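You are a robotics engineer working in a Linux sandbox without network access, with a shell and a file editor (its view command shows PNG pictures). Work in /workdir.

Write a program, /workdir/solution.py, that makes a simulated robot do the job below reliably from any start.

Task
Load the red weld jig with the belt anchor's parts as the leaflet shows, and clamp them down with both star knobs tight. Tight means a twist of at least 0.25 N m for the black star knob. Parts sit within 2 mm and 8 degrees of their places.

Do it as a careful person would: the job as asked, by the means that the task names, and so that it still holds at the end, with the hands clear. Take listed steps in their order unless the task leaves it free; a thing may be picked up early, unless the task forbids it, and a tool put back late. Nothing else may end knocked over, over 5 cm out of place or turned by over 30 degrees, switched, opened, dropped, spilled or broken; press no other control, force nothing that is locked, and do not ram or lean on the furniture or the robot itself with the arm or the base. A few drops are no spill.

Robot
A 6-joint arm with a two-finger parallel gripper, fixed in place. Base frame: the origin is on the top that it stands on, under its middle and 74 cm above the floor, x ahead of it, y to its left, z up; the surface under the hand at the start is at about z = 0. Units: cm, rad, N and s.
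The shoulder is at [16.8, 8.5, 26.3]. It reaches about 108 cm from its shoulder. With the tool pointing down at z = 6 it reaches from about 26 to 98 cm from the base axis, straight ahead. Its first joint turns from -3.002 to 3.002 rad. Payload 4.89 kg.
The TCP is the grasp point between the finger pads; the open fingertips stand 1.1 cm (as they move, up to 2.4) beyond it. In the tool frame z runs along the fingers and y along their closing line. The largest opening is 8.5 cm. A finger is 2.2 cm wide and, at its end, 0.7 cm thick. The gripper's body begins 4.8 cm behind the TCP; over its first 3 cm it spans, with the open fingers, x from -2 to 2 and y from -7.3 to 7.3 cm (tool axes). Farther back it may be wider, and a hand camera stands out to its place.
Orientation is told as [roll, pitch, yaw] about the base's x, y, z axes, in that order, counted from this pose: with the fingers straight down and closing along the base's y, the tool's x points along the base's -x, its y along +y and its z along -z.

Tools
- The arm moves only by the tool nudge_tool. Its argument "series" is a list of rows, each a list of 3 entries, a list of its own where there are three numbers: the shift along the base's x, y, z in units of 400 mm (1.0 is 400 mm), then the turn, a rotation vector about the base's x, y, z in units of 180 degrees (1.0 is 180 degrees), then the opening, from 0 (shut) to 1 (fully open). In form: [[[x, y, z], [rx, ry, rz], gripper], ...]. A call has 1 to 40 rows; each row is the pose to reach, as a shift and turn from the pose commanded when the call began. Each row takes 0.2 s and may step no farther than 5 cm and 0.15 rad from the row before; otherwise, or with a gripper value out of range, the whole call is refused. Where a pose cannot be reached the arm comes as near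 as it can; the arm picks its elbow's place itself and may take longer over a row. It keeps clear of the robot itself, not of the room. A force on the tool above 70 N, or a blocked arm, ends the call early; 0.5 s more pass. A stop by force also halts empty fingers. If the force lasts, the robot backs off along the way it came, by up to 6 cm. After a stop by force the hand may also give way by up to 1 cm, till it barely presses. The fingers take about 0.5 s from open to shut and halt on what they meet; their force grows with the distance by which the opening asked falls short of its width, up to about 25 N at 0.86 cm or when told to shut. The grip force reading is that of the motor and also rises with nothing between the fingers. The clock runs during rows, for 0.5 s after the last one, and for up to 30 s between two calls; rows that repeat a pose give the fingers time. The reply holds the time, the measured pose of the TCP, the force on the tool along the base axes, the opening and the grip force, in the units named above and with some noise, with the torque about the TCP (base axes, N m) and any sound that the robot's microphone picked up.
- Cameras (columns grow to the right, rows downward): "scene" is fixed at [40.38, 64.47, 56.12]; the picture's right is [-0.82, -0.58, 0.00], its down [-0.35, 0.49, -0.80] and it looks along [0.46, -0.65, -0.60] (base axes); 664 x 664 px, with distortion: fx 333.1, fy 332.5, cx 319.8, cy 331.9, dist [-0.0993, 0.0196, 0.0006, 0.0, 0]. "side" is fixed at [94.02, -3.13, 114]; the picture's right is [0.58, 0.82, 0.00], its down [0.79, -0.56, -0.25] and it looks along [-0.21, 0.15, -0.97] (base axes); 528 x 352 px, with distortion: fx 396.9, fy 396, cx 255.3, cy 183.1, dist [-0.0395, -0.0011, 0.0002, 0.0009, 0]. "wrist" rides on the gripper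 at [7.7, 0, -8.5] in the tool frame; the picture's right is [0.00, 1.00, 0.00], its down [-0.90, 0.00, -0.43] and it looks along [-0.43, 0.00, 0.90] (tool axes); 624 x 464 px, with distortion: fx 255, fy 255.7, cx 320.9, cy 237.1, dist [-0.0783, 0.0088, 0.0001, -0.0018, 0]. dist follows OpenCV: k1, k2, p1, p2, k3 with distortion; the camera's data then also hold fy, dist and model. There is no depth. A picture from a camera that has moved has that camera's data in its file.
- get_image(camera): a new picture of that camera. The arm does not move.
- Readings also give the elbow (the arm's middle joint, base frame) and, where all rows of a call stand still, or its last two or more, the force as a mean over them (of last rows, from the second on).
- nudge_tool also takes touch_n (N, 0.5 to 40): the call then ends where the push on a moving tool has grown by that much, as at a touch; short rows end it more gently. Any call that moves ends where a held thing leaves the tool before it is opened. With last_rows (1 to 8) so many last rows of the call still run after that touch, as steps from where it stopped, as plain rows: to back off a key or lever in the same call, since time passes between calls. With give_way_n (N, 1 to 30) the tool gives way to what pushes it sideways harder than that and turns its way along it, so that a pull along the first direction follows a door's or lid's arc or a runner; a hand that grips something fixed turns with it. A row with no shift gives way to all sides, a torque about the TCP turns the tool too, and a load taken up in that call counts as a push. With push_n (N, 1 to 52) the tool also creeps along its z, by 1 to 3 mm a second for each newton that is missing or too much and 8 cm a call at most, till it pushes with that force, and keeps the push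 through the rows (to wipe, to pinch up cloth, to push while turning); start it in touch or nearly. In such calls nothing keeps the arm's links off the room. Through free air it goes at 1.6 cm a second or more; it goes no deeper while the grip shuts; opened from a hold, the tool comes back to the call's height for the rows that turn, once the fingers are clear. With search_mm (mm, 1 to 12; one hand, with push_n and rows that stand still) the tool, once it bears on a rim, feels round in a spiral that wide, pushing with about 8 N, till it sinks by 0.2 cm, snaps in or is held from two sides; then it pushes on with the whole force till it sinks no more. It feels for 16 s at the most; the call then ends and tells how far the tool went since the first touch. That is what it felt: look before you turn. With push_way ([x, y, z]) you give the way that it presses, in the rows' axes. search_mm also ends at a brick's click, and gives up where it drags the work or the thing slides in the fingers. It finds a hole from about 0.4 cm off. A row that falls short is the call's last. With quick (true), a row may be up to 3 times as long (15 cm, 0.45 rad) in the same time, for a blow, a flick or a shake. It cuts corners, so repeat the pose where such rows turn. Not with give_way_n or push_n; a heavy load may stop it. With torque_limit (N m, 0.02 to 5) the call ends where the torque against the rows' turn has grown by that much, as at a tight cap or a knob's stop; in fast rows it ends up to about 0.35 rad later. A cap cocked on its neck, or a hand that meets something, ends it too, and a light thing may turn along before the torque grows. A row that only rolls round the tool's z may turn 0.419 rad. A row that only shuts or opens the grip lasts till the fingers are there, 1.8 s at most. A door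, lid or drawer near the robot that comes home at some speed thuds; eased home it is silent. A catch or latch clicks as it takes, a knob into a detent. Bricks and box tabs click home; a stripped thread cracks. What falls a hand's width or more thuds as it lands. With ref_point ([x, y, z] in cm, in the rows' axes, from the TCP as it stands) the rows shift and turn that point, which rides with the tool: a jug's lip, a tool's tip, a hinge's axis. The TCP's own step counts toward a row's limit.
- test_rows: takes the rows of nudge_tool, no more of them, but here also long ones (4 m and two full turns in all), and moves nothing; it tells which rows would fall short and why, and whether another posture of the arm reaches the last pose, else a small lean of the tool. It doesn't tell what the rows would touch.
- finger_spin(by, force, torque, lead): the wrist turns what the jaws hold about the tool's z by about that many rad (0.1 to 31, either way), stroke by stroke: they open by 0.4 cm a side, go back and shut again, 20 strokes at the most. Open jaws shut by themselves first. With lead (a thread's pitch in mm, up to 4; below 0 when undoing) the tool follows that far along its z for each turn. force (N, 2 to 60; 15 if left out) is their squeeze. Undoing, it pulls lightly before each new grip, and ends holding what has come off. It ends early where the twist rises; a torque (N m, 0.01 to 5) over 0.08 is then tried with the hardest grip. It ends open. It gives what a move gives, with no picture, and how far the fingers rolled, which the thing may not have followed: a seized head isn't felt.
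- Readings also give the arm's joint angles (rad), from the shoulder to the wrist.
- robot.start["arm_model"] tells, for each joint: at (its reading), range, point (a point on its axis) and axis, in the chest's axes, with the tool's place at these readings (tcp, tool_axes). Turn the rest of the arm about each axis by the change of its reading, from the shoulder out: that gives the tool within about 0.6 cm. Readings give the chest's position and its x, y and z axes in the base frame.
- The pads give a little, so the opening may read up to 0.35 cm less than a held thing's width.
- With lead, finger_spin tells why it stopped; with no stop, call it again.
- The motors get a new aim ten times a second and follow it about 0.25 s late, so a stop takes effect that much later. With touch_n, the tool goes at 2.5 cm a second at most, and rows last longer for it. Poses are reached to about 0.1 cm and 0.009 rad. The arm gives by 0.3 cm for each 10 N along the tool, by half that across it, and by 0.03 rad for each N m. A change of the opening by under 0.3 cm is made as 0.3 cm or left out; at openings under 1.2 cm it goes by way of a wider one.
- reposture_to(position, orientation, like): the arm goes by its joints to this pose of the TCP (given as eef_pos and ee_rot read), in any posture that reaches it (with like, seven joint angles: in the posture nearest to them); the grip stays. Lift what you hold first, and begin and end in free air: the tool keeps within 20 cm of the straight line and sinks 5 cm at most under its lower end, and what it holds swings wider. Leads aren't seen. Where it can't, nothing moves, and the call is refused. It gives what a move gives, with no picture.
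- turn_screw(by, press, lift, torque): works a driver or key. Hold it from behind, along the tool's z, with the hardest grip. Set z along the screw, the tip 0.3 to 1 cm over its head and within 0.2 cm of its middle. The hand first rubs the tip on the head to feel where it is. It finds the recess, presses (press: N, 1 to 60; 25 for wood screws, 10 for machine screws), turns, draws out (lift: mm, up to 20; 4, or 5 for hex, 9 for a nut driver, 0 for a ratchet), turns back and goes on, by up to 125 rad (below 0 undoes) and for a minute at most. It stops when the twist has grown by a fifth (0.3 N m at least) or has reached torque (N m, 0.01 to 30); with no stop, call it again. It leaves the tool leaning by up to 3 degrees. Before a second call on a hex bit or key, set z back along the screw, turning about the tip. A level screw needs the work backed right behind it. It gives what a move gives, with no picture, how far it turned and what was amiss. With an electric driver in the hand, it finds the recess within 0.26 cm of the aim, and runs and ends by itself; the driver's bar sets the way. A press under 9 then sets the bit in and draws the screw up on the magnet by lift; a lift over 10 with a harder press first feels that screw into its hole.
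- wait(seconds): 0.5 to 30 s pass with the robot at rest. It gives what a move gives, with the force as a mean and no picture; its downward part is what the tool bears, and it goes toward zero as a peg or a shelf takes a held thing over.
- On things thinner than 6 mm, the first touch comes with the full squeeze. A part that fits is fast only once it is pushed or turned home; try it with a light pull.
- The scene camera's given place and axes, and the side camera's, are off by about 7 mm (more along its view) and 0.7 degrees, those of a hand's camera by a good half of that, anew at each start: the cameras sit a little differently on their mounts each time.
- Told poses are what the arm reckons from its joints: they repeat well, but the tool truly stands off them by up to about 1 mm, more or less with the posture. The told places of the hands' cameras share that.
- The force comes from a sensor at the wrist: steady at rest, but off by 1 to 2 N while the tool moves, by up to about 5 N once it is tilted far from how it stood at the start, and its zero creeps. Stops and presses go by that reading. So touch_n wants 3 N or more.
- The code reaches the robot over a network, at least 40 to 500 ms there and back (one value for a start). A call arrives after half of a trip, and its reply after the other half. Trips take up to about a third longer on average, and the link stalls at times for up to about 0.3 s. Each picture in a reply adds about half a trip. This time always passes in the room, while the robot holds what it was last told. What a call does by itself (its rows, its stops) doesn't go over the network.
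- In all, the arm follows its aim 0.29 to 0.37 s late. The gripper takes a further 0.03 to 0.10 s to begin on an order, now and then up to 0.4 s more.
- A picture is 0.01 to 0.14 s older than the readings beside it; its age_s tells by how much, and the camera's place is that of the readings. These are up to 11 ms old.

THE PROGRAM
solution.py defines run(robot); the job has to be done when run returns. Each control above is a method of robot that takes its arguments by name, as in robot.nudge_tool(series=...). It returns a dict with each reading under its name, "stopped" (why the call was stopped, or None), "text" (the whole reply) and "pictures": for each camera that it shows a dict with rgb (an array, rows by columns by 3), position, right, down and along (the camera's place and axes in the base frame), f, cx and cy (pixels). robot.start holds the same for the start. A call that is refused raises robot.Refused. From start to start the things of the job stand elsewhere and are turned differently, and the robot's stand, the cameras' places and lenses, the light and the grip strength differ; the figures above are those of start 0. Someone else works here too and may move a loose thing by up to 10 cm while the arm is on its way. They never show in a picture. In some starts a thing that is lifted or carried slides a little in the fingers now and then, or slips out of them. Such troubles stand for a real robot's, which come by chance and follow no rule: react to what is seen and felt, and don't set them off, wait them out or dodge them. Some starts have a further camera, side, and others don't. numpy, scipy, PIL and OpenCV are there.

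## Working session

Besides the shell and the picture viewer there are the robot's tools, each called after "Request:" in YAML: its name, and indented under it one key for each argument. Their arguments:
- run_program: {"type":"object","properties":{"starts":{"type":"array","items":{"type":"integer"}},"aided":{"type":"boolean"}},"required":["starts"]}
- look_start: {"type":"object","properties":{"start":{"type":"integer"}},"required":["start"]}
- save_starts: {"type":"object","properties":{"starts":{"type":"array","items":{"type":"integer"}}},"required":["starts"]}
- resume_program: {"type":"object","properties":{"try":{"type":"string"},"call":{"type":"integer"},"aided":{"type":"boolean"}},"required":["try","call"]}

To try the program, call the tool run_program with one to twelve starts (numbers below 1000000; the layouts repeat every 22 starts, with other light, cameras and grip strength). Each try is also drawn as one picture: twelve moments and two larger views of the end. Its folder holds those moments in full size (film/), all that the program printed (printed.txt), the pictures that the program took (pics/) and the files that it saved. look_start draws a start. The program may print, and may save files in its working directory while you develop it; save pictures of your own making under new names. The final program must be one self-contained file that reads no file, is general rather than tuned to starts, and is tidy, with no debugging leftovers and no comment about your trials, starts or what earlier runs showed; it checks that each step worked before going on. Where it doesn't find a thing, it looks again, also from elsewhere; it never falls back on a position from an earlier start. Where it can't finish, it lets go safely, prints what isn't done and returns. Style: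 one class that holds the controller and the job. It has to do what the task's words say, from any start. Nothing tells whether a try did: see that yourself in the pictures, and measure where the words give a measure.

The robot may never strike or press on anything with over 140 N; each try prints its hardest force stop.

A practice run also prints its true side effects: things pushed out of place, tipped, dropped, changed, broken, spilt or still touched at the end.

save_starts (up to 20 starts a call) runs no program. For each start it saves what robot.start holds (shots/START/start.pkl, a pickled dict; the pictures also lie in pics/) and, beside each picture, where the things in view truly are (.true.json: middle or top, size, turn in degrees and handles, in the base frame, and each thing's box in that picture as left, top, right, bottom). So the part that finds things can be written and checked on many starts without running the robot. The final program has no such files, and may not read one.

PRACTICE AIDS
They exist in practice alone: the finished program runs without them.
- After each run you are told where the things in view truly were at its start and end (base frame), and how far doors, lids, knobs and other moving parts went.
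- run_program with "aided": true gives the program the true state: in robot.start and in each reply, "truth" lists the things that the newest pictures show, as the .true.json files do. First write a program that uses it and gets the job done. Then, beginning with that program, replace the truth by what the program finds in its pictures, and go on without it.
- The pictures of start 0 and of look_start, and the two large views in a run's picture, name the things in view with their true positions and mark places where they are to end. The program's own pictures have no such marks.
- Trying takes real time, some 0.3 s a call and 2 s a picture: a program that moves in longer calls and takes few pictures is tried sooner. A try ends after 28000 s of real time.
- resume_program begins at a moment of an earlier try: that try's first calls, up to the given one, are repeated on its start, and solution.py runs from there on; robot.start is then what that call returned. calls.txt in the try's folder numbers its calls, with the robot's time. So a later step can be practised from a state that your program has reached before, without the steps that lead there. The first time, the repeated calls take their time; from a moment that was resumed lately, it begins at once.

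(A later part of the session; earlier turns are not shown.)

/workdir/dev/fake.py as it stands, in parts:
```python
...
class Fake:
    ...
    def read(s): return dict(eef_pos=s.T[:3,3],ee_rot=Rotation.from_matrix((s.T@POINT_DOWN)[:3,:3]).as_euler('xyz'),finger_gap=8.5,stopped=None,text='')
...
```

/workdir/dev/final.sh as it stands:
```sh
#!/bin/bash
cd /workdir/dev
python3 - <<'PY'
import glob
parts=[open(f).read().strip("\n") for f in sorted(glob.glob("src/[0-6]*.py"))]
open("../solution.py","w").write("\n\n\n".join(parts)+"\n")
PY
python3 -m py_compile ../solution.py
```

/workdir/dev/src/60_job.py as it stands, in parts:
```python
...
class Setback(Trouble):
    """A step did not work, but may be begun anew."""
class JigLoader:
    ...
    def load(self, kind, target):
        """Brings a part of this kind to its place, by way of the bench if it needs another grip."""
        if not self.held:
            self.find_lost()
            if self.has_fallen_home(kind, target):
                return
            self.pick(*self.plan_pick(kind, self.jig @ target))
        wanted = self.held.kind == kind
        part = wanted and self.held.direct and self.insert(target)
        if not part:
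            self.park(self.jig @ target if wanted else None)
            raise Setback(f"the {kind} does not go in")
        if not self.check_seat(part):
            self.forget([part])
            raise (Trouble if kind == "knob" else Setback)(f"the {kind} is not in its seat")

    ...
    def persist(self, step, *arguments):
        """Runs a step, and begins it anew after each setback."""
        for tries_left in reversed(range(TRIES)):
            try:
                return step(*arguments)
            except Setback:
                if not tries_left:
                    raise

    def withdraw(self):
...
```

View /workdir/runs/044_start133/film.png

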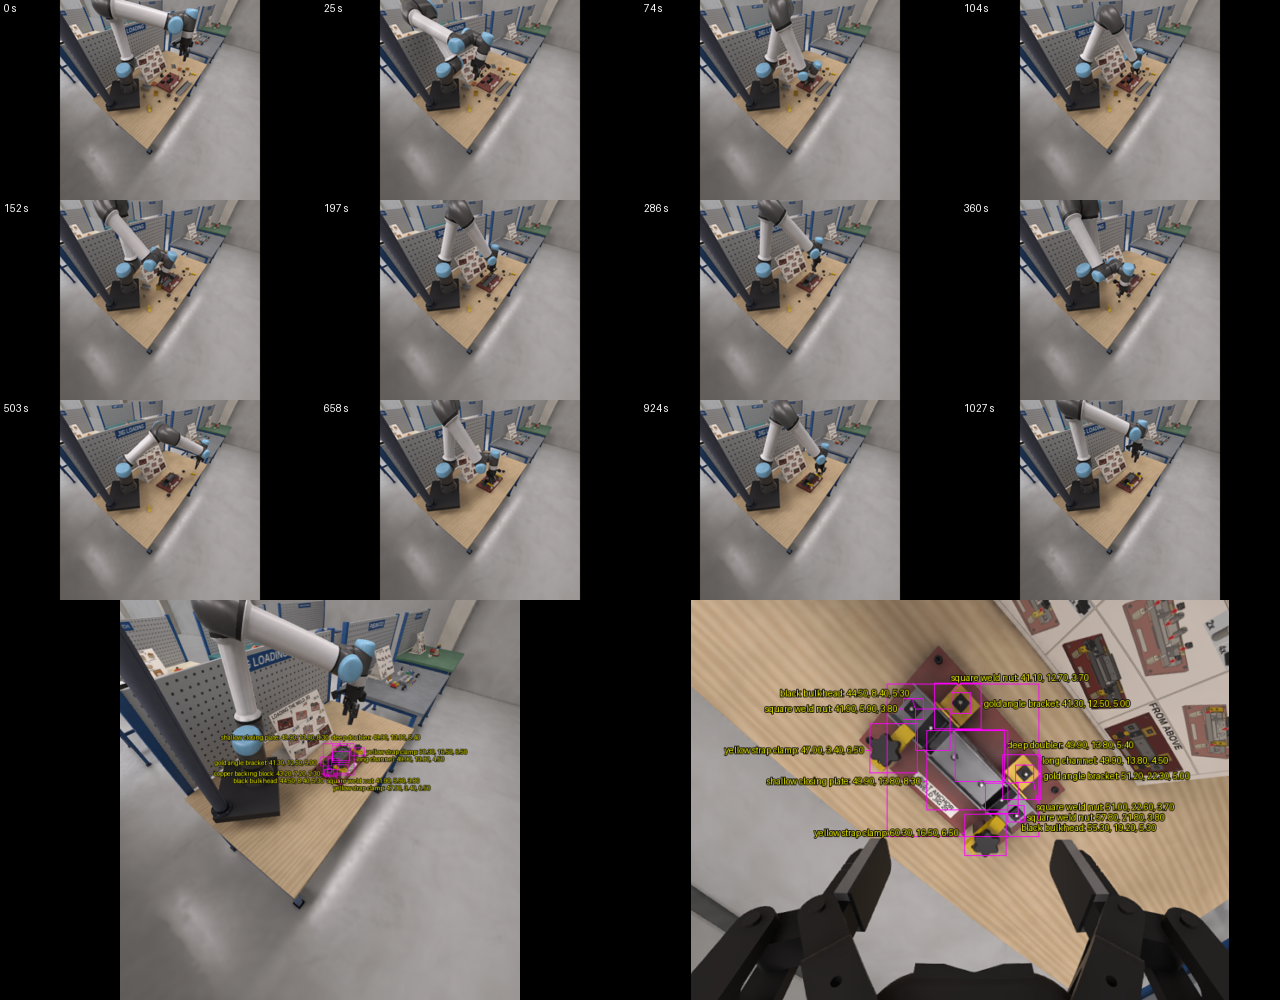

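```bash
cd /workdir; cat > dev/endview.py <<'EOF'
import sys,glob,cv2,numpy as np
tiles=[]
for d in sorted(glob.glob('/workdir/runs/'+sys.argv[1])):
    p=sorted(glob.glob(d+'/pics/*wrist.png'))[-1]
    im=cv2.imread(p)[30:330,160:480]
    im=cv2.resize(im,None,fx=1.25,fy=1.25,interpolation=cv2.INTER_CUBIC)
    cv2.putText(im,d.split('start')[-1],(4,18),0,0.6,(0,255,255),2); tiles.append(im)
while len(tiles)%4: tiles.append(tiles[0]*0)
cv2.imwrite(sys.argv[2],np.vstack([np.hstack(tiles[i:i+4]) for i in range(0,len(tiles),4)]))
EOF
python3 dev/endview.py '044_*' v/end044.png; ls runs/044_start133/pics | tail -6; for d in runs/044_*; do echo $d $(grep -c finger_spin $d/calls.txt) $(cmp $d/solution.py solution.py && echo same); done
```

```text
339_wrist.json
339_wrist.png
384_wrist.json
384_wrist.png
386_wrist.json
386_wrist.png
runs/044_start133 6 same
runs/044_start134 6 same
runs/044_start135 6 same
runs/044_start136 6 same
runs/044_start137 6 same
runs/044_start139 6 same
runs/044_start140 6 same
runs/044_start141 6 same
runs/044_start142 6 same
runs/044_start144 6 same
```

View /workdir/v/end044.png

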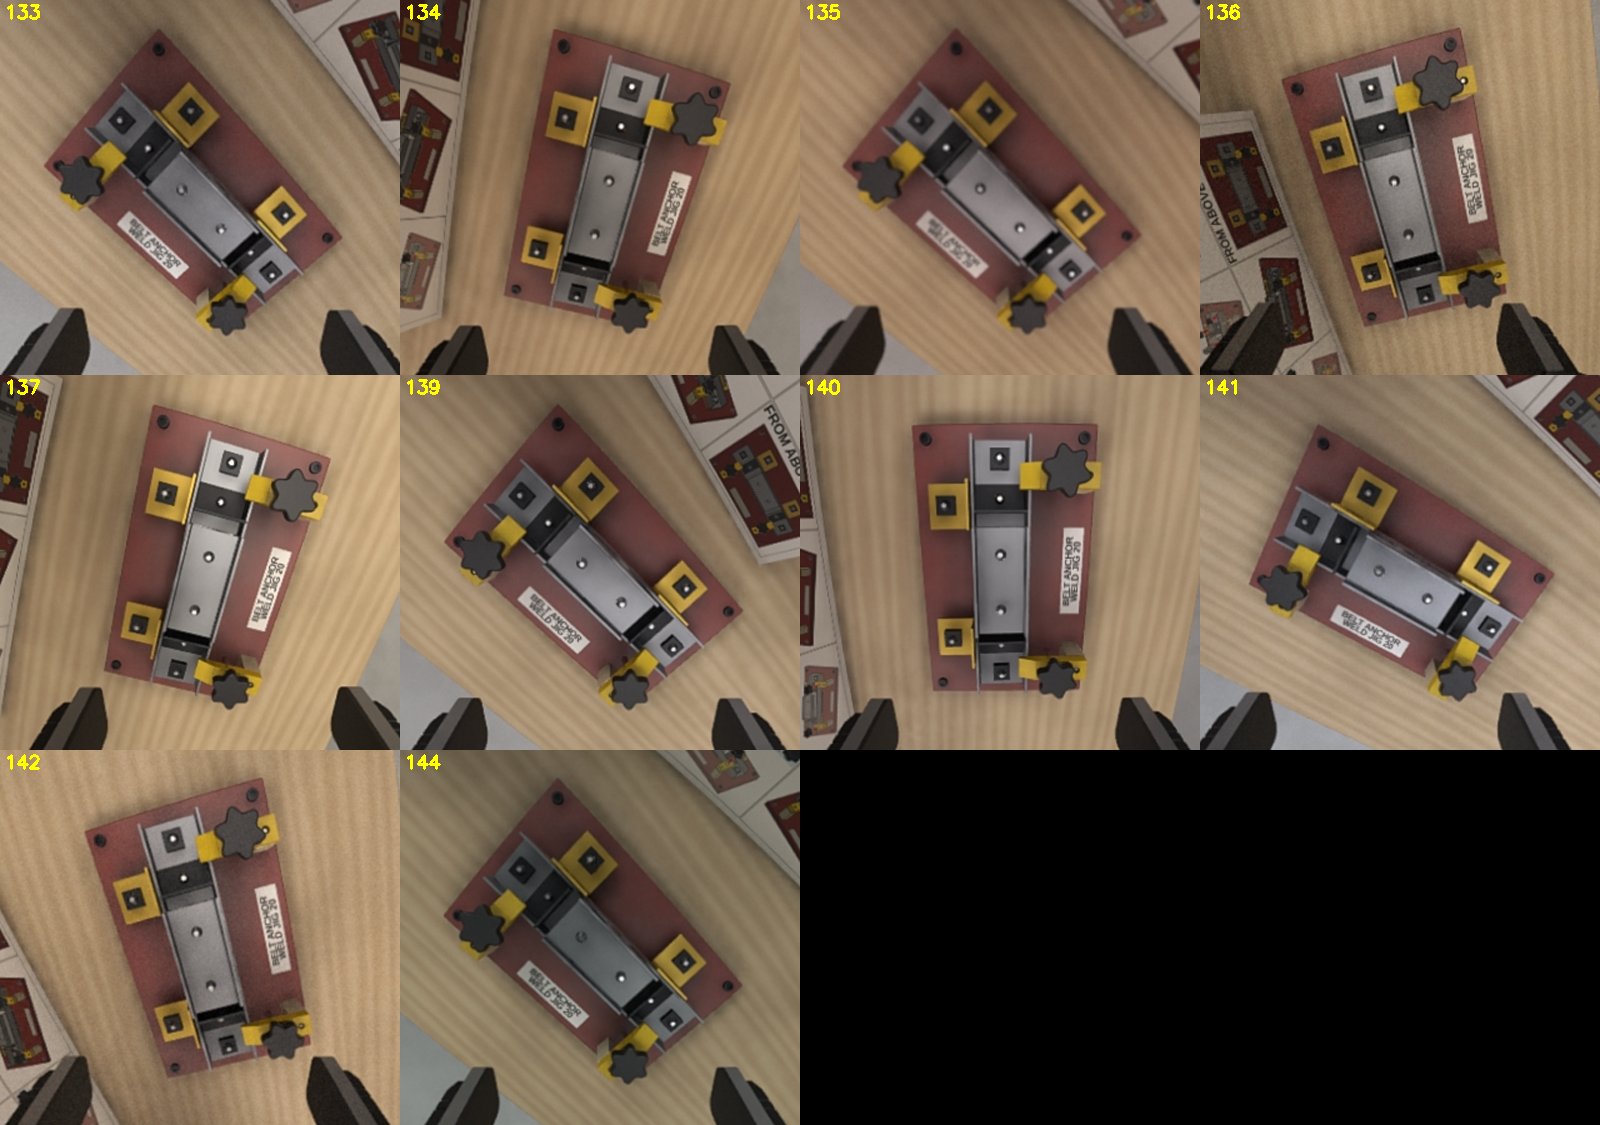

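```bash
cd /workdir/dev; python3 - <<'EOF'
f='src/60_job.py'; s=open(f).read()
a='''            except Setback:
                if not tries_left:
                    raise
'''
b='''            except Setback as setback:
                if not tries_left:
                    raise
                print(f"Trying again, as {setback}.")
'''
assert s.count(a)==1; s=s.replace(a,b)
a='''            raise Setback(f"the {kind} does not go in")'''
b='''            raise Setback(f"the {kind} needs another grip" if wanted else f"a part was in the way of the {kind}")'''
assert s.count(a)==1; s=s.replace(a,b)
open(f,'w').write(s)
EOF
./final.sh; cd ..; diff runs/044_start133/solution.py solution.py; awk 'length>120' solution.py; cat > dev/measure.py <<'EOF'
"""usage: measure.py file ; each line 'start|truly-at-the-end text'. Residuals against the plan."""
import sys,re,numpy as np
from scipy.optimize import least_squares
PL={'long channel':([(0,0)],4.39,180),'deep doubler':([(0,0)],5.375,180),'shallow closing plate':([(0,0)],8.225,180),
'copper backing block':([(9.4,0),(-9.4,0)],2.3,180),'black bulkhead':([(7.6,0),(-7.6,0)],5.27,90),
'gold angle bracket':([(7,5.015),(-7,5.015)],5.02,180),'crush tube':([(2.6,0),(-2.6,0)],5.5,0),
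'square weld nut':([(11.2,0),(-11.2,0),(7,5.4),(-7,5.4)],3.7,90),'yellow strap clamp':([(9.4,-5.45),(-9.4,-5.45)],6.49,180)}
for line in open(sys.argv[1]):
    st,txt=line.split('|')
    items=[(n.strip(),np.array([float(x),float(y),float(z)]),float(t)) for n,x,y,z,t in re.findall(r'([a-z ]+) middle \[(.+?), (.+?), (.+?)\], turned (\S+) degrees',txt)]
    c=items[0]
    def res(p):
        R=np.array([[np.cos(p[2]),np.sin(p[2])],[-np.sin(p[2]),np.cos(p[2])]])
        out=[]
        for n,at,t in items:
            d=R@(at[:2]-p[:2])-np.array(PL[n][0]); out.append(d[np.linalg.norm(d,axis=1).argmin()])
        return np.concatenate(out)
    fit=min((least_squares(res,[*c[1][:2],np.radians(c[2]+k)]) for k in (0,180)),key=lambda f:f.cost)
    xy=np.linalg.norm(fit.fun.reshape(-1,2),axis=1); dz=np.array([at[2]-PL[n][1] for n,at,t in items]); dz-=np.median(dz)
    ang=[abs((t-np.degrees(fit.x[2])+PL[n][2]/2)%PL[n][2]-PL[n][2]/2) for n,at,t in items if PL[n][2]]
    print(st,len(items),'parts; worst xy %.2f cm, z %.2f cm, 3d %.2f cm, turn %.1f deg'%(xy.max(),abs(dz).max(),np.hypot(xy,dz).max(),max(ang)))
EOF
```

```text
1986c1986
<             raise Setback(f"the {kind} does not go in")
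---
>             raise Setback(f"the {kind} needs another grip" if wanted else f"a part was in the way of the {kind}")
1998c1998
<             except Setback:
---
>             except Setback as setback:
2000a2001
>                 print(f"Trying again, as {setback}.")
```

Request:
save_starts:
  starts: [138,143]

```text
start 138: the simulator could not run this start; take another
start 143: the simulator could not run this start; take another
```

Request:
run_program:
  starts: [145,146,147,148,149,150,151,152,153,154,160,165]

```text
start 145: the program ran to its end; ended at 1068 s after 345 calls; force stops 0; side effects: none; picture: runs/046_start145/film.png
truly, at the start (base frame, cm): long channel middle [61.9, 3.7, 1.4], turned -173.0 degrees; deep doubler middle [98.2, 0.3, 2.1], turned 161.0 degrees; shallow closing plate middle [28.9, -10.9, 0.8], turned -88.0 degrees; copper backing block middle [94.8, -16.6, 0.7], turned -93.0 degrees; black bulkhead middle [103.0, -18.8, 2.0], turned 134.0 degrees; gold angle bracket middle [93.0, -35.0, 2.0], turned 144.0 degrees; crush tube middle [89.6, -24.4, 2.0], turned 54.0 degrees; square weld nut middle [80.9, -17.4, 0.5], turned -141.0 degrees; square weld nut middle [87.6, -16.8, 0.5], turned -161.0 degrees; yellow strap clamp middle [84.7, -5.8, 0.7], turned 148.0 degrees; copper backing block middle [37.0, -7.9, 0.7], turned -29.0 degrees; black bulkhead middle [20.6, -7.7, 2.0], turned 34.0 degrees; gold angle bracket middle [16.9, -30.6, 2.0], turned -35.0 degrees; crush tube middle [37.8, -24.4, 2.0], turned -45.0 degrees; square weld nut middle [43.4, 2.3, 0.5], turned 121.0 degrees; square weld nut middle [26.7, -18.7, 0.5], turned 6.0 degrees
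truly, at the end (base frame, cm): long channel middle [60.0, -14.4, 4.5], turned -180.0 degrees; deep doubler middle [60.0, -14.4, 5.5], turned 0.0 degrees; shallow closing plate middle [60.0, -14.4, 8.4], turned 0.0 degrees; copper backing block middle [69.4, -14.5, 2.3], turned 180.0 degrees; black bulkhead middle [67.6, -14.4, 5.3], turned 90.0 degrees; gold angle bracket middle [53.0, -19.5, 5.0], turned 0.0 degrees; crush tube middle [57.4, -14.5, 5.6], turned 68.0 degrees; square weld nut middle [71.2, -14.5, 3.8], turned 0.0 degrees; square weld nut middle [67.0, -19.9, 3.7], turned 180.0 degrees; yellow strap clamp middle [69.4, -9.1, 6.5], turned -180.0 degrees; copper backing block middle [50.6, -14.5, 2.3], turned 180.0 degrees; black bulkhead middle [52.4, -14.4, 5.3], turned -90.0 degrees; gold angle bracket middle [67.0, -19.5, 5.0], turned 0.0 degrees; crush tube middle [62.6, -14.5, 5.6], turned -46.0 degrees; square weld nut middle [48.8, -14.5, 3.8], turned 90.0 degrees; square weld nut middle [53.0, -19.9, 3.7], turned 0.0 degrees
Trying again, as the bracket needs another grip.
Trying again, as the bulkhead needs another grip.

start 146: the program ran to its end; ended at 1119 s after 370 calls; force stops 0; side effects: none; picture: runs/046_start146/film.png
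truly, at the start (base frame, cm): long channel middle [64.5, 2.4, 1.4], turned -178.0 degrees; deep doubler middle [88.5, -25.7, 2.1], turned 163.0 degrees; shallow closing plate middle [25.9, -1.6, 0.8], turned -172.0 degrees; copper backing block middle [81.9, -13.5, 0.7], turned 134.0 degrees; black bulkhead middle [92.2, -15.7, 2.0], turned 86.0 degrees; gold angle bracket middle [102.5, -33.3, 2.0], turned 118.0 degrees; crush tube middle [101.5, -0.7, 2.0], turned -52.0 degrees; square weld nut middle [78.4, -21.2, 0.5], turned -142.0 degrees; square weld nut middle [73.6, -27.0, 0.5], turned 154.0 degrees; yellow strap clamp middle [97.1, -6.3, 0.7], turned -66.0 degrees; copper backing block middle [35.3, -13.1, 0.7], turned -143.0 degrees; black bulkhead middle [38.0, -24.0, 2.0], turned 23.0 degrees; gold angle bracket middle [36.7, -33.5, 2.0], turned 102.0 degrees; crush tube middle [58.5, -3.3, 2.0], turned 5.0 degrees; square weld nut middle [26.7, -10.5, 0.5], turned -58.0 degrees; square weld nut middle [26.2, -16.0, 0.5], turned -61.0 degrees
truly, at the end (base frame, cm): long channel middle [60.0, -14.5, 4.5], turned -180.0 degrees; deep doubler middle [60.0, -14.4, 5.5], turned 0.0 degrees; shallow closing plate middle [60.0, -14.5, 8.4], turned 180.0 degrees; copper backing block middle [69.4, -14.6, 2.3], turned 0.0 degrees; black bulkhead middle [67.6, -14.4, 5.3], turned 90.0 degrees; gold angle bracket middle [52.9, -19.6, 5.0], turned 1.0 degrees; crush tube middle [57.4, -14.5, 5.6], turned -111.0 degrees; square weld nut middle [71.2, -14.5, 3.8], turned 91.0 degrees; square weld nut middle [48.8, -14.5, 3.8], turned 0.0 degrees; yellow strap clamp middle [69.5, -9.1, 6.5], turned -180.0 degrees; copper backing block middle [50.6, -14.5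, 2.3], turned 0.0 degrees; black bulkhead middle [52.4, -14.4, 5.3], turned -90.0 degrees; gold angle bracket middle [67.0, -19.5, 5.0], turned 0.0 degrees; crush tube middle [62.6, -14.5, 5.6], turned -11.0 degrees; square weld nut middle [53.0, -19.9, 3.7], turned 180.0 degrees; square weld nut middle [67.0, -20.0, 3.7], turned -90.0 degrees
Trying again, as the block slipped from the fingers.
Trying again, as the fingers did not close on the block.
Trying again, as the plate slipped from the fingers.

start 147: the program ran to its end; ended at 1134 s after 461 calls; force stops 0; side effects: jig strap0 on the floor; picture: runs/046_start147/film.png
truly, at the start (base frame, cm): long channel middle [60.6, -42.4, 1.4], turned 0.0 degrees; deep doubler middle [35.0, 0.3, 2.1], turned -108.0 degrees; shallow closing plate middle [96.0, -11.6, 0.8], turned -136.0 degrees; copper backing block middle [30.1, -31.2, 0.7], turned 166.0 degrees; black bulkhead middle [39.5, -42.2, 2.0], turned -63.0 degrees; gold angle bracket middle [32.1, -18.6, 2.0], turned -72.0 degrees; crush tube middle [41.8, -28.2, 2.0], turned 70.0 degrees; square weld nut middle [23.3, -34.6, 0.5], turned -19.0 degrees; square weld nut middle [43.0, -16.4, 0.5], turned 133.0 degrees; yellow strap clamp middle [59.4, -48.4, 0.7], turned -89.0 degrees; copper backing block middle [91.5, -32.9, 0.7], turned -136.0 degrees; black bulkhead middle [92.0, -24.5, 2.0], turned -4.0 degrees; gold angle bracket middle [103.5, -28.0, 2.0], turned 23.0 degrees; crush tube middle [100.4, -20.7, 2.0], turned 42.0 degrees; square weld nut middle [67.2, -15.4, 0.5], turned -149.0 degrees; square weld nut middle [95.2, -42.1, 0.5], turned 92.0 degrees
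truly, at the end (base frame, cm): long channel middle [60.0, -25.5, 4.4], turned 0.0 degrees; deep doubler middle [60.0, -25.5, 5.4], turned 0.0 degrees; shallow closing plate middle [60.0, -25.5, 8.3], turned 180.0 degrees; copper backing block middle [50.6, -25.5, 2.3], turned 179.0 degrees; black bulkhead middle [52.4, -25.5, 5.3], turned -90.0 degrees; gold angle bracket middle [53.0, -20.5, 5.0], turned -180.0 degrees; crush tube middle [57.4, -25.5, 5.5], turned 4.0 degrees; square weld nut middle [53.0, -20.1, 3.7], turned 0.0 degrees; square weld nut middle [48.8, -25.5, 3.7], turned 90.0 degrees; yellow strap clamp middle [73.5, -49.1, -72.9], turned -86.0 degrees; copper backing block middle [69.4, -25.5, 2.3], turned 0.0 degrees; black bulkhead middle [67.6, -25.5, 5.3], turned 90.0 degrees; gold angle bracket middle [67.0, -20.5, 5.0], turned -180.0 degrees; crush tube middle [62.6, -25.5, 5.5], turned 131.0 degrees; square weld nut middle [67.0, -20.1, 3.7], turned 180.0 degrees; square weld nut middle [71.2, -25.4, 3.7], turned 180.0 degrees
Trying again, as the nut needs another grip.
Trying again, as the strap slipped from the fingers.
Stopped, as no strap is in sight. Not loaded: strap, knob, knob

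start 148: the program ran to its end; ended at 1142 s after 365 calls; force stops 0; side effects: none; picture: runs/046_start148/film.png
truly, at the start (base frame, cm): long channel middle [69.4, 3.6, 1.4], turned 35.0 degrees; deep doubler middle [22.1, -7.2, 2.1], turned -55.0 degrees; shallow closing plate middle [66.2, 40.8, 0.8], turned 37.0 degrees; copper backing block middle [43.5, 0.0, 0.7], turned 104.0 degrees; black bulkhead middle [52.4, -5.7, 2.0], turned -74.0 degrees; gold angle bracket middle [18.7, 13.8, 2.0], turned -121.0 degrees; crush tube middle [44.9, 21.6, 2.0], turned -122.0 degrees; square weld nut middle [57.5, -14.6, 0.5], turned -50.0 degrees; square weld nut middle [46.1, -22.8, 0.5], turned 85.0 degrees; yellow strap clamp middle [47.8, -16.3, 0.7], turned -121.0 degrees; copper backing block middle [77.0, 35.3, 0.7], turned 53.0 degrees; black bulkhead middle [84.4, 15.2, 2.0], turned 118.0 degrees; gold angle bracket middle [73.8, 48.2, 2.0], turned -146.0 degrees; crush tube middle [85.9, 24.5, 2.0], turned 116.0 degrees; square weld nut middle [91.2, 23.8, 0.5], turned 148.0 degrees; square weld nut middle [92.5, 44.2, 0.5], turned -88.0 degrees
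truly, at the end (base frame, cm): long channel middle [60.4, 17.3, 4.5], turned 45.0 degrees; deep doubler middle [60.5, 17.2, 5.4], turned 45.0 degrees; shallow closing plate middle [60.5, 17.2, 8.3], turned 45.0 degrees; copper backing block middle [53.8, 10.6, 2.3], turned -135.0 degrees; black bulkhead middle [55.1, 11.9, 5.3], turned -45.0 degrees; gold angle bracket middle [61.8, 25.8, 5.0], turned -135.0 degrees; crush tube middle [58.6, 15.4, 5.6], turned -66.0 degrees; square weld nut middle [52.5, 9.4, 3.8], turned -46.0 degrees; square weld nut middle [51.7, 16.2, 3.7], turned 135.0 degrees; yellow strap clamp middle [57.6, 6.8, 6.5], turned 45.0 degrees; copper backing block middle [67.1, 23.9, 2.3], turned 45.0 degrees; black bulkhead middle [65.8, 22.6, 5.3], turned 135.0 degrees; gold angle bracket middle [51.9, 15.8, 5.0], turned -135.0 degrees; crush tube middle [62.3, 19.1, 5.6], turned 159.0 degrees; square weld nut middle [68.4, 25.3, 3.8], turned 135.0 degrees; square weld nut middle [61.6, 26.0, 3.7], turned 135.0 degrees
Trying again, as things round the bracket have moved.
Trying again, as the bracket needs another grip.
Trying again, as the knob needs another grip.

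start 149: the program ran to its end; ended at 1143 s after 384 calls; force stops 0; side effects: none; picture: runs/046_start149/film.png
truly, at the start (base frame, cm): long channel middle [72.3, -12.6, 1.4], turned 136.0 degrees; deep doubler middle [73.8, -49.1, 2.1], turned 124.0 degrees; shallow closing plate middle [36.6, -15.1, 0.8], turned 112.0 degrees; copper backing block middle [77.6, -35.8, 0.7], turned -24.0 degrees; black bulkhead middle [93.2, -34.2, 2.0], turned 73.0 degrees; gold angle bracket middle [101.1, -38.9, 2.0], turned -175.0 degrees; crush tube middle [82.4, -40.7, 2.0], turned -73.0 degrees; square weld nut middle [78.3, -9.9, 0.5], turned -82.0 degrees; square weld nut middle [78.5, -57.2, 0.5], turned -69.0 degrees; yellow strap clamp middle [87.4, -47.0, 0.7], turned -140.0 degrees; copper backing block middle [20.7, -20.0, 0.7], turned 121.0 degrees; black bulkhead middle [36.0, 7.1, 2.0], turned -96.0 degrees; gold angle bracket middle [34.2, -1.5, 2.0], turned 5.0 degrees; crush tube middle [56.7, -3.3, 2.0], turned -53.0 degrees; square weld nut middle [59.8, 3.5, 0.5], turned -44.0 degrees; square weld nut middle [44.9, -11.3, 0.5], turned -17.0 degrees
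truly, at the end (base frame, cm): long channel middle [60.5, -24.3, 4.5], turned -45.0 degrees; deep doubler middle [60.5, -24.3, 5.5], turned -45.0 degrees; shallow closing plate middle [60.5, -24.3, 8.4], turned -45.0 degrees; copper backing block middle [67.1, -31.0, 2.3], turned -45.0 degrees; black bulkhead middle [55.2, -19.0, 5.3], turned -135.0 degrees; gold angle bracket middle [51.9, -23.0, 5.0], turned -45.0 degrees; crush tube middle [58.6, -22.6, 5.6], turned 67.0 degrees; square weld nut middle [68.4, -32.3, 3.8], turned 45.0 degrees; square weld nut middle [61.6, -33.2, 3.7], turned -134.0 degrees; yellow strap clamp middle [71.0, -27.2, 6.5], turned 135.0 degrees; copper backing block middle [53.8, -17.7, 2.3], turned 135.0 degrees; black bulkhead middle [65.9, -29.7, 5.3], turned 45.0 degrees; gold angle bracket middle [61.8, -32.9, 5.0], turned -45.0 degrees; crush tube middle [62.3, -26.2, 5.6], turned 82.0 degrees; square weld nut middle [51.7, -23.3, 3.7], turned 45.0 degrees; square weld nut middle [52.5, -16.4, 3.8], turned 46.0 degrees
Trying again, as the block needs another grip.
Trying again, as the doubler slipped from the fingers.
Trying again, as the bulkhead slipped from the fingers.
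Trying again, as the bulkhead needs another grip.

start 150: the program ran to its end; ended at 1294 s after 358 calls; force stops 0; side effects: none; picture: runs/046_start150/film.png
truly, at the start (base frame, cm): long channel middle [50.3, -32.6, 1.4], turned -9.0 degrees; deep doubler middle [25.8, -20.7, 2.1], turned 20.0 degrees; shallow closing plate middle [95.6, 0.1, 0.8], turned -161.0 degrees; copper backing block middle [31.9, -35.8, 0.7], turned 5.0 degrees; black bulkhead middle [29.6, -28.9, 2.0], turned -85.0 degrees; gold angle bracket middle [28.9, -7.0, 2.0], turned 50.0 degrees; crush tube middle [56.9, -5.1, 2.0], turned -143.0 degrees; square weld nut middle [36.2, -4.6, 0.5], turned -66.0 degrees; square weld nut middle [42.0, 0.8, 0.5], turned 3.0 degrees; yellow strap clamp middle [17.0, -6.7, 0.7], turned -88.0 degrees; copper backing block middle [85.3, -22.5, 0.7], turned 127.0 degrees; black bulkhead middle [80.2, -9.0, 2.0], turned 135.0 degrees; gold angle bracket middle [103.5, -18.2, 2.0], turned 59.0 degrees; crush tube middle [98.6, -29.0, 2.0], turned 70.0 degrees; square weld nut middle [100.5, -8.2, 0.5], turned -24.0 degrees; square weld nut middle [66.7, -1.2, 0.5], turned 168.0 degrees
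truly, at the end (base frame, cm): long channel middle [60.0, -15.5, 4.5], turned 180.0 degrees; deep doubler middle [60.0, -15.6, 5.5], turned -180.0 degrees; shallow closing plate middle [60.0, -15.6, 8.4], turned 0.0 degrees; copper backing block middle [50.6, -15.5, 2.3], turned -180.0 degrees; black bulkhead middle [52.4, -15.6, 5.3], turned -90.0 degrees; gold angle bracket middle [53.0, -10.5, 5.0], turned 180.0 degrees; crush tube middle [57.4, -15.5, 5.6], turned -141.0 degrees; square weld nut middle [53.0, -10.1, 3.7], turned -180.0 degrees; square weld nut middle [48.8, -15.5, 3.8], turned -180.0 degrees; yellow strap clamp middle [69.4, -20.9, 6.5], turned -1.0 degrees; copper backing block middle [69.4, -15.5, 2.3], turned 0.0 degrees; black bulkhead middle [67.6, -15.6, 5.3], turned 90.0 degrees; gold angle bracket middle [67.0, -10.5, 5.0], turned 180.0 degrees; crush tube middle [62.6, -15.5, 5.6], turned 20.0 degrees; square weld nut middle [67.0, -10.1, 3.7], turned 90.0 degrees; square weld nut middle [71.2, -15.5, 3.8], turned -180.0 degrees
Trying again, as the fingers did not close on the doubler.
Trying again, as the plate slipped from the fingers.
Trying again, as the knob needs another grip.

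start 151: the program ran to its end; ended at 1284 s after 399 calls; force stops 0; side effects: none; picture: runs/046_start151/film.png
truly, at the start (base frame, cm): long channel middle [73.4, 5.4, 1.4], turned 48.0 degrees; deep doubler middle [48.6, -14.3, 2.1], turned -111.0 degrees; shallow closing plate middle [76.3, 45.5, 0.8], turned 176.0 degrees; copper backing block middle [45.0, -1.5, 0.7], turned -38.0 degrees; black bulkhead middle [41.6, -23.0, 2.0], turned -14.0 degrees; gold angle bracket middle [31.3, -15.0, 2.0], turned -62.0 degrees; crush tube middle [59.5, -3.1, 2.0], turned 49.0 degrees; square weld nut middle [60.0, -10.8, 0.5], turned -151.0 degrees; square weld nut middle [41.2, -5.9, 0.5], turned 160.0 degrees; yellow strap clamp middle [55.8, -6.0, 0.7], turned -135.0 degrees; copper backing block middle [99.3, 32.0, 0.7], turned -159.0 degrees; black bulkhead middle [70.5, 59.9, 2.0], turned -29.0 degrees; gold angle bracket middle [85.8, 36.9, 2.0], turned -121.0 degrees; crush tube middle [69.5, 34.9, 2.0], turned 70.0 degrees; square weld nut middle [93.1, 38.3, 0.5], turned -18.0 degrees; square weld nut middle [97.9, 40.3, 0.5], turned -56.0 degrees
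truly, at the end (base frame, cm): long channel middle [60.5, 17.3, 4.6], turned 45.0 degrees; deep doubler middle [60.5, 17.2, 5.6], turned -135.0 degrees; shallow closing plate middle [60.5, 17.3, 8.5], turned 45.0 degrees; copper backing block middle [53.7, 10.7, 2.3], turned -135.0 degrees; black bulkhead middle [55.1, 11.8, 5.4], turned -46.0 degrees; gold angle bracket middle [61.8, 25.8, 5.0], turned -135.0 degrees; crush tube middle [58.6, 15.5, 5.7], turned 96.0 degrees; square weld nut middle [68.4, 25.3, 3.9], turned -135.0 degrees; square weld nut middle [52.5, 9.4, 3.9], turned 135.0 degrees; yellow strap clamp middle [57.6, 6.8, 6.5], turned 45.0 degrees; copper backing block middle [67.0, 24.0, 2.3], turned 45.0 degrees; black bulkhead middle [65.9, 22.6, 5.4], turned 135.0 degrees; gold angle bracket middle [51.9, 15.9, 5.0], turned -135.0 degrees; crush tube middle [62.2, 19.2, 5.7], turned 111.0 degrees; square weld nut middle [51.6, 16.1, 3.7], turned -45.0 degrees; square weld nut middle [61.5, 26.0, 3.7], turned -135.0 degrees
Trying again, as the leaflet stood in the way.
Trying again, as the fingers did not close on the nut.
Trying again, as the knob needs another grip.
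Trying again, as the knob needs another grip.

start 152: the program ran to its end; ended at 1139 s after 353 calls; force stops 0; side effects: none; picture: runs/046_start152/film.png
truly, at the start (base frame, cm): long channel middle [75.1, 9.6, 1.4], turned 50.0 degrees; deep doubler middle [38.8, 5.1, 2.1], turned 60.0 degrees; shallow closing plate middle [68.5, 49.6, 0.8], turned 111.0 degrees; copper backing block middle [44.1, -19.8, 0.7], turned -74.0 degrees; black bulkhead middle [46.3, -9.6, 2.0], turned -18.0 degrees; gold angle bracket middle [31.5, -18.2, 2.0], turned -51.0 degrees; crush tube middle [25.0, -3.2, 2.0], turned -116.0 degrees; square weld nut middle [53.0, -3.0, 0.5], turned 122.0 degrees; square weld nut middle [33.8, -6.1, 0.5], turned 94.0 degrees; yellow strap clamp middle [45.9, 20.1, 0.7], turned 142.0 degrees; copper backing block middle [65.3, 37.8, 0.7], turned -116.0 degrees; black bulkhead middle [94.2, 38.8, 2.0], turned 74.0 degrees; gold angle bracket middle [76.4, 56.1, 2.0], turned -162.0 degrees; crush tube middle [77.8, 33.9, 2.0], turned 100.0 degrees; square weld nut middle [96.5, 49.4, 0.5], turned -164.0 degrees; square weld nut middle [103.6, 33.3, 0.5], turned -12.0 degrees
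truly, at the end (base frame, cm): long channel middle [60.4, 17.3, 4.5], turned 45.0 degrees; deep doubler middle [60.5, 17.3, 5.5], turned 45.0 degrees; shallow closing plate middle [60.4, 17.3, 8.3], turned 45.0 degrees; copper backing block middle [67.0, 23.9, 2.3], turned 45.0 degrees; black bulkhead middle [55.1, 11.9, 5.3], turned -45.0 degrees; gold angle bracket middle [52.0, 15.9, 5.0], turned -135.0 degrees; square weld nut middle [52.4, 9.4, 3.8], turned 135.0 degrees; square weld nut middle [51.6, 16.2, 3.7], turned 45.0 degrees; yellow strap clamp middle [57.6, 6.9, 6.5], turned 45.0 degrees; copper backing block middle [53.8, 10.7, 2.3], turned 45.0 degrees; black bulkhead middle [65.8, 22.7, 5.3], turned 135.0 degrees; gold angle bracket middle [61.8, 25.9, 5.0], turned -135.0 degrees; crush tube middle [58.6, 15.5, 5.6], turned 149.0 degrees; square weld nut middle [68.4, 25.3, 3.8], turned -45.0 degrees; square weld nut middle [61.6, 26.1, 3.7], turned -44.0 degrees; yellow strap clamp middle [70.9, 20.2, 6.5], turned 45.0 degrees
Trying again, as the bulkhead needs another grip.
Trying again, as the leaflet stood in the way.
Trying again, as things round the nut have moved.

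start 153: the program ran to its end; ended at 1100 s after 358 calls; force stops 0; side effects: none; picture: runs/046_start153/film.png
truly, at the start (base frame, cm): long channel middle [45.5, -53.1, 1.4], turned 95.0 degrees; deep doubler middle [19.7, -73.5, 2.1], turned -64.0 degrees; shallow closing plate middle [21.1, -31.5, 0.8], turned 76.0 degrees; copper backing block middle [46.5, -94.0, 0.7], turned -126.0 degrees; black bulkhead middle [23.7, -88.2, 2.0], turned 7.0 degrees; gold angle bracket middle [27.1, -95.6, 2.0], turned 155.0 degrees; crush tube middle [43.0, -76.0, 2.0], turned -40.0 degrees; square weld nut middle [52.9, -60.8, 0.5], turned -154.0 degrees; square weld nut middle [16.5, -88.3, 0.5], turned -79.0 degrees; yellow strap clamp middle [50.7, -72.7, 0.7], turned 30.0 degrees; copper backing block middle [36.2, -35.8, 0.7], turned -146.0 degrees; black bulkhead middle [43.8, -14.6, 2.0], turned -87.0 degrees; gold angle bracket middle [30.8, -10.9, 2.0], turned -80.0 degrees; crush tube middle [14.9, -23.2, 2.0], turned -59.0 degrees; square weld nut middle [10.1, -22.7, 0.5], turned 59.0 degrees; square weld nut middle [41.2, -22.1, 0.5], turned -31.0 degrees
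truly, at the end (base frame, cm): long channel middle [30.6, -55.0, 4.5], turned -90.0 degrees; deep doubler middle [30.6, -55.0, 5.5], turned 90.0 degrees; shallow closing plate middle [30.6, -55.0, 8.3], turned -90.0 degrees; copper backing block middle [30.6, -45.6, 2.3], turned -90.0 degrees; black bulkhead middle [30.6, -62.6, 5.3], turned 0.0 degrees; gold angle bracket middle [25.5, -48.0, 5.0], turned -90.0 degrees; crush tube middle [30.5, -57.6, 5.6], turned 50.0 degrees; square weld nut middle [30.5, -66.1, 3.8], turned -90.0 degrees; square weld nut middle [25.2, -62.0, 3.7], turned 90.0 degrees; yellow strap clamp middle [35.9, -64.4, 6.5], turned 90.0 degrees; copper backing block middle [30.6, -64.4, 2.3], turned 90.0 degrees; black bulkhead middle [30.6, -47.3, 5.3], turned -180.0 degrees; gold angle bracket middle [25.5, -62.0, 5.0], turned -90.0 degrees; crush tube middle [30.5, -52.4, 5.6], turned -148.0 degrees; square weld nut middle [25.1, -47.9, 3.7], turned 90.0 degrees; square weld nut middle [30.6, -43.8, 3.8], turned 1.0 degrees
Trying again, as things round the bracket have moved.
Trying again, as the bracket needs another grip.
Trying again, as the fingers did not close on the bracket.
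Trying again, as the nut needs another grip.

start 154: the program ran to its end; ended at 1263 s after 379 calls; force stops 0; side effects: none; picture: runs/046_start154/film.png
truly, at the start (base frame, cm): long channel middle [76.2, 7.5, 1.4], turned 43.0 degrees; deep doubler middle [40.2, 10.7, 2.1], turned 37.0 degrees; shallow closing plate middle [75.5, 55.6, 0.7], turned 85.0 degrees; copper backing block middle [48.4, 8.1, 0.7], turned 38.0 degrees; black bulkhead middle [47.6, -18.3, 2.0], turned -25.0 degrees; gold angle bracket middle [52.1, 0.6, 2.0], turned -57.0 degrees; crush tube middle [37.5, -7.0, 2.0], turned 176.0 degrees; square weld nut middle [25.3, 11.4, 0.4], turned -98.0 degrees; square weld nut middle [50.7, 22.2, 0.4], turned 168.0 degrees; yellow strap clamp middle [56.0, -9.4, 0.7], turned -40.0 degrees; copper backing block middle [80.7, 30.3, 0.7], turned -59.0 degrees; black bulkhead middle [94.0, 31.2, 2.0], turned -18.0 degrees; gold angle bracket middle [87.9, 58.2, 2.0], turned -150.0 degrees; crush tube middle [85.3, 23.2, 2.0], turned 111.0 degrees; square weld nut middle [88.2, 19.5, 0.4], turned 166.0 degrees; square weld nut middle [91.5, 25.4, 0.4], turned 71.0 degrees
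truly, at the end (base frame, cm): long channel middle [64.0, 20.8, 4.4], turned 45.0 degrees; deep doubler middle [64.1, 20.8, 5.4], turned 45.0 degrees; shallow closing plate middle [64.1, 20.8, 8.3], turned 45.0 degrees; copper backing block middle [57.4, 14.2, 2.3], turned -135.0 degrees; black bulkhead middle [58.7, 15.5, 5.3], turned -45.0 degrees; gold angle bracket middle [55.6, 19.5, 5.0], turned -135.0 degrees; crush tube middle [65.9, 22.7, 5.5], turned -139.0 degrees; square weld nut middle [65.2, 29.7, 3.7], turned 45.0 degrees; square weld nut middle [55.2, 19.8, 3.7], turned -135.0 degrees; yellow strap clamp middle [61.2, 10.4, 6.5], turned 45.0 degrees; copper backing block middle [70.7, 27.5, 2.3], turned -135.0 degrees; black bulkhead middle [69.5, 26.3, 5.3], turned 135.0 degrees; gold angle bracket middle [65.5, 29.4, 5.0], turned -135.0 degrees; crush tube middle [62.2, 19.0, 5.5], turned 159.0 degrees; square weld nut middle [56.1, 13.0, 3.8], turned 134.0 degrees; square weld nut middle [71.9, 28.8, 3.8], turned 135.0 degrees
Trying again, as the block needs another grip.
Trying again, as the leaflet stood in the way.
Trying again, as the nut needs another grip.
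Trying again, as the knob needs another grip.

start 160: the program ran to its end; ended at 1221 s after 386 calls; force stops 0; side effects: none; picture: runs/046_start160/film.png
truly, at the start (base frame, cm): long channel middle [73.7, 8.1, 1.4], turned 43.0 degrees; deep doubler middle [40.5, 6.0, 2.1], turned 30.0 degrees; shallow closing plate middle [73.1, 52.6, 0.7], turned -139.0 degrees; copper backing block middle [59.5, -7.7, 0.7], turned -25.0 degrees; black bulkhead middle [46.3, -5.9, 2.0], turned 6.0 degrees; gold angle bracket middle [54.6, 2.6, 2.0], turned -30.0 degrees; crush tube middle [56.9, 32.5, 2.0], turned 80.0 degrees; square weld nut middle [32.9, -0.6, 0.4], turned -54.0 degrees; square weld nut middle [35.6, -6.0, 0.4], turned 77.0 degrees; yellow strap clamp middle [36.4, -15.7, 0.7], turned -3.0 degrees; copper backing block middle [68.0, 40.3, 0.7], turned 34.0 degrees; black bulkhead middle [86.1, 33.2, 2.0], turned 129.0 degrees; gold angle bracket middle [82.5, 50.9, 2.0], turned -32.0 degrees; crush tube middle [101.0, 38.3, 2.0], turned -34.0 degrees; square weld nut middle [84.4, 44.6, 0.4], turned 91.0 degrees; square weld nut middle [80.6, 61.4, 0.4], turned -58.0 degrees
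truly, at the end (base frame, cm): long channel middle [64.1, 20.9, 4.4], turned 45.0 degrees; deep doubler middle [64.1, 20.9, 5.4], turned 45.0 degrees; shallow closing plate middle [64.1, 20.9, 8.3], turned -135.0 degrees; copper backing block middle [57.4, 14.3, 2.3], turned 45.0 degrees; black bulkhead middle [58.7, 15.5, 5.3], turned -45.0 degrees; gold angle bracket middle [55.5, 19.5, 5.0], turned -135.0 degrees; crush tube middle [62.2, 19.0, 5.5], turned 124.0 degrees; square weld nut middle [55.2, 19.7, 3.7], turned 135.0 degrees; square weld nut middle [56.1, 12.9, 3.8], turned 45.0 degrees; yellow strap clamp middle [61.2, 10.4, 6.5], turned 45.0 degrees; copper backing block middle [70.7, 27.6, 2.3], turned 45.0 degrees; black bulkhead middle [69.4, 26.2, 5.3], turned 135.0 degrees; gold angle bracket middle [65.4, 29.4, 5.0], turned -135.0 degrees; crush tube middle [65.9, 22.7, 5.5], turned -69.0 degrees; square weld nut middle [71.9, 28.8, 3.8], turned 135.0 degrees; square weld nut middle [65.2, 29.6, 3.7], turned -45.0 degrees
Trying again, as the bracket needs another grip.
Trying again, as the nut needs another grip.
Trying again, as the fingers did not close on the nut.
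Trying again, as things round the strap have moved.
Trying again, as the knob needs another grip.
Trying again, as the knob needs another grip.

start 165: the program ran to its end; ended at 1134 s after 357 calls; force stops 0; side effects: none; picture: runs/046_start165/film.png
truly, at the start (base frame, cm): long channel middle [74.3, 9.6, 1.4], turned 48.0 degrees; deep doubler middle [30.1, 9.7, 2.1], turned 4.0 degrees; shallow closing plate middle [77.0, 40.7, 0.7], turned -28.0 degrees; copper backing block middle [49.5, -15.7, 0.7], turned -13.0 degrees; black bulkhead middle [49.4, 2.5, 2.0], turned -116.0 degrees; gold angle bracket middle [29.7, -8.0, 2.0], turned 75.0 degrees; crush tube middle [57.3, 32.2, 2.0], turned 156.0 degrees; square weld nut middle [23.2, -2.8, 0.4], turned 50.0 degrees; square weld nut middle [41.1, 16.5, 0.4], turned 23.0 degrees; yellow strap clamp middle [52.2, -6.8, 0.7], turned -104.0 degrees; copper backing block middle [90.7, 38.9, 0.7], turned 106.0 degrees; black bulkhead middle [83.2, 53.6, 2.0], turned 53.0 degrees; gold angle bracket middle [99.3, 48.5, 2.0], turned 133.0 degrees; crush tube middle [62.8, 37.6, 2.0], turned -45.0 degrees; square weld nut middle [94.6, 26.7, 0.4], turned 49.0 degrees; square weld nut middle [76.2, 55.4, 0.4], turned -19.0 degrees
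truly, at the end (base frame, cm): long channel middle [64.0, 20.8, 4.4], turned 45.0 degrees; deep doubler middle [64.0, 20.8, 5.4], turned 45.0 degrees; shallow closing plate middle [64.0, 20.8, 8.3], turned -135.0 degrees; copper backing block middle [57.4, 14.2, 2.3], turned 45.0 degrees; black bulkhead middle [58.7, 15.4, 5.3], turned -45.0 degrees; gold angle bracket middle [55.5, 19.4, 5.0], turned -135.0 degrees; crush tube middle [62.2, 19.1, 5.6], turned -159.0 degrees; square weld nut middle [65.2, 29.6, 3.7], turned -135.0 degrees; square weld nut middle [56.1, 12.9, 3.8], turned 45.0 degrees; yellow strap clamp middle [61.2, 10.4, 6.5], turned 45.0 degrees; copper backing block middle [70.7, 27.6, 2.3], turned 44.0 degrees; black bulkhead middle [69.5, 26.2, 5.3], turned 135.0 degrees; gold angle bracket middle [65.4, 29.3, 5.0], turned -135.0 degrees; crush tube middle [65.9, 22.7, 5.6], turned 6.0 degrees; square weld nut middle [72.0, 28.8, 3.8], turned -135.0 degrees; square weld nut middle [55.3, 19.8, 3.7], turned 45.0 degrees
Trying again, as the bracket needs another grip.
Trying again, as things round the nut have moved.
Trying again, as the knob needs another grip.
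```

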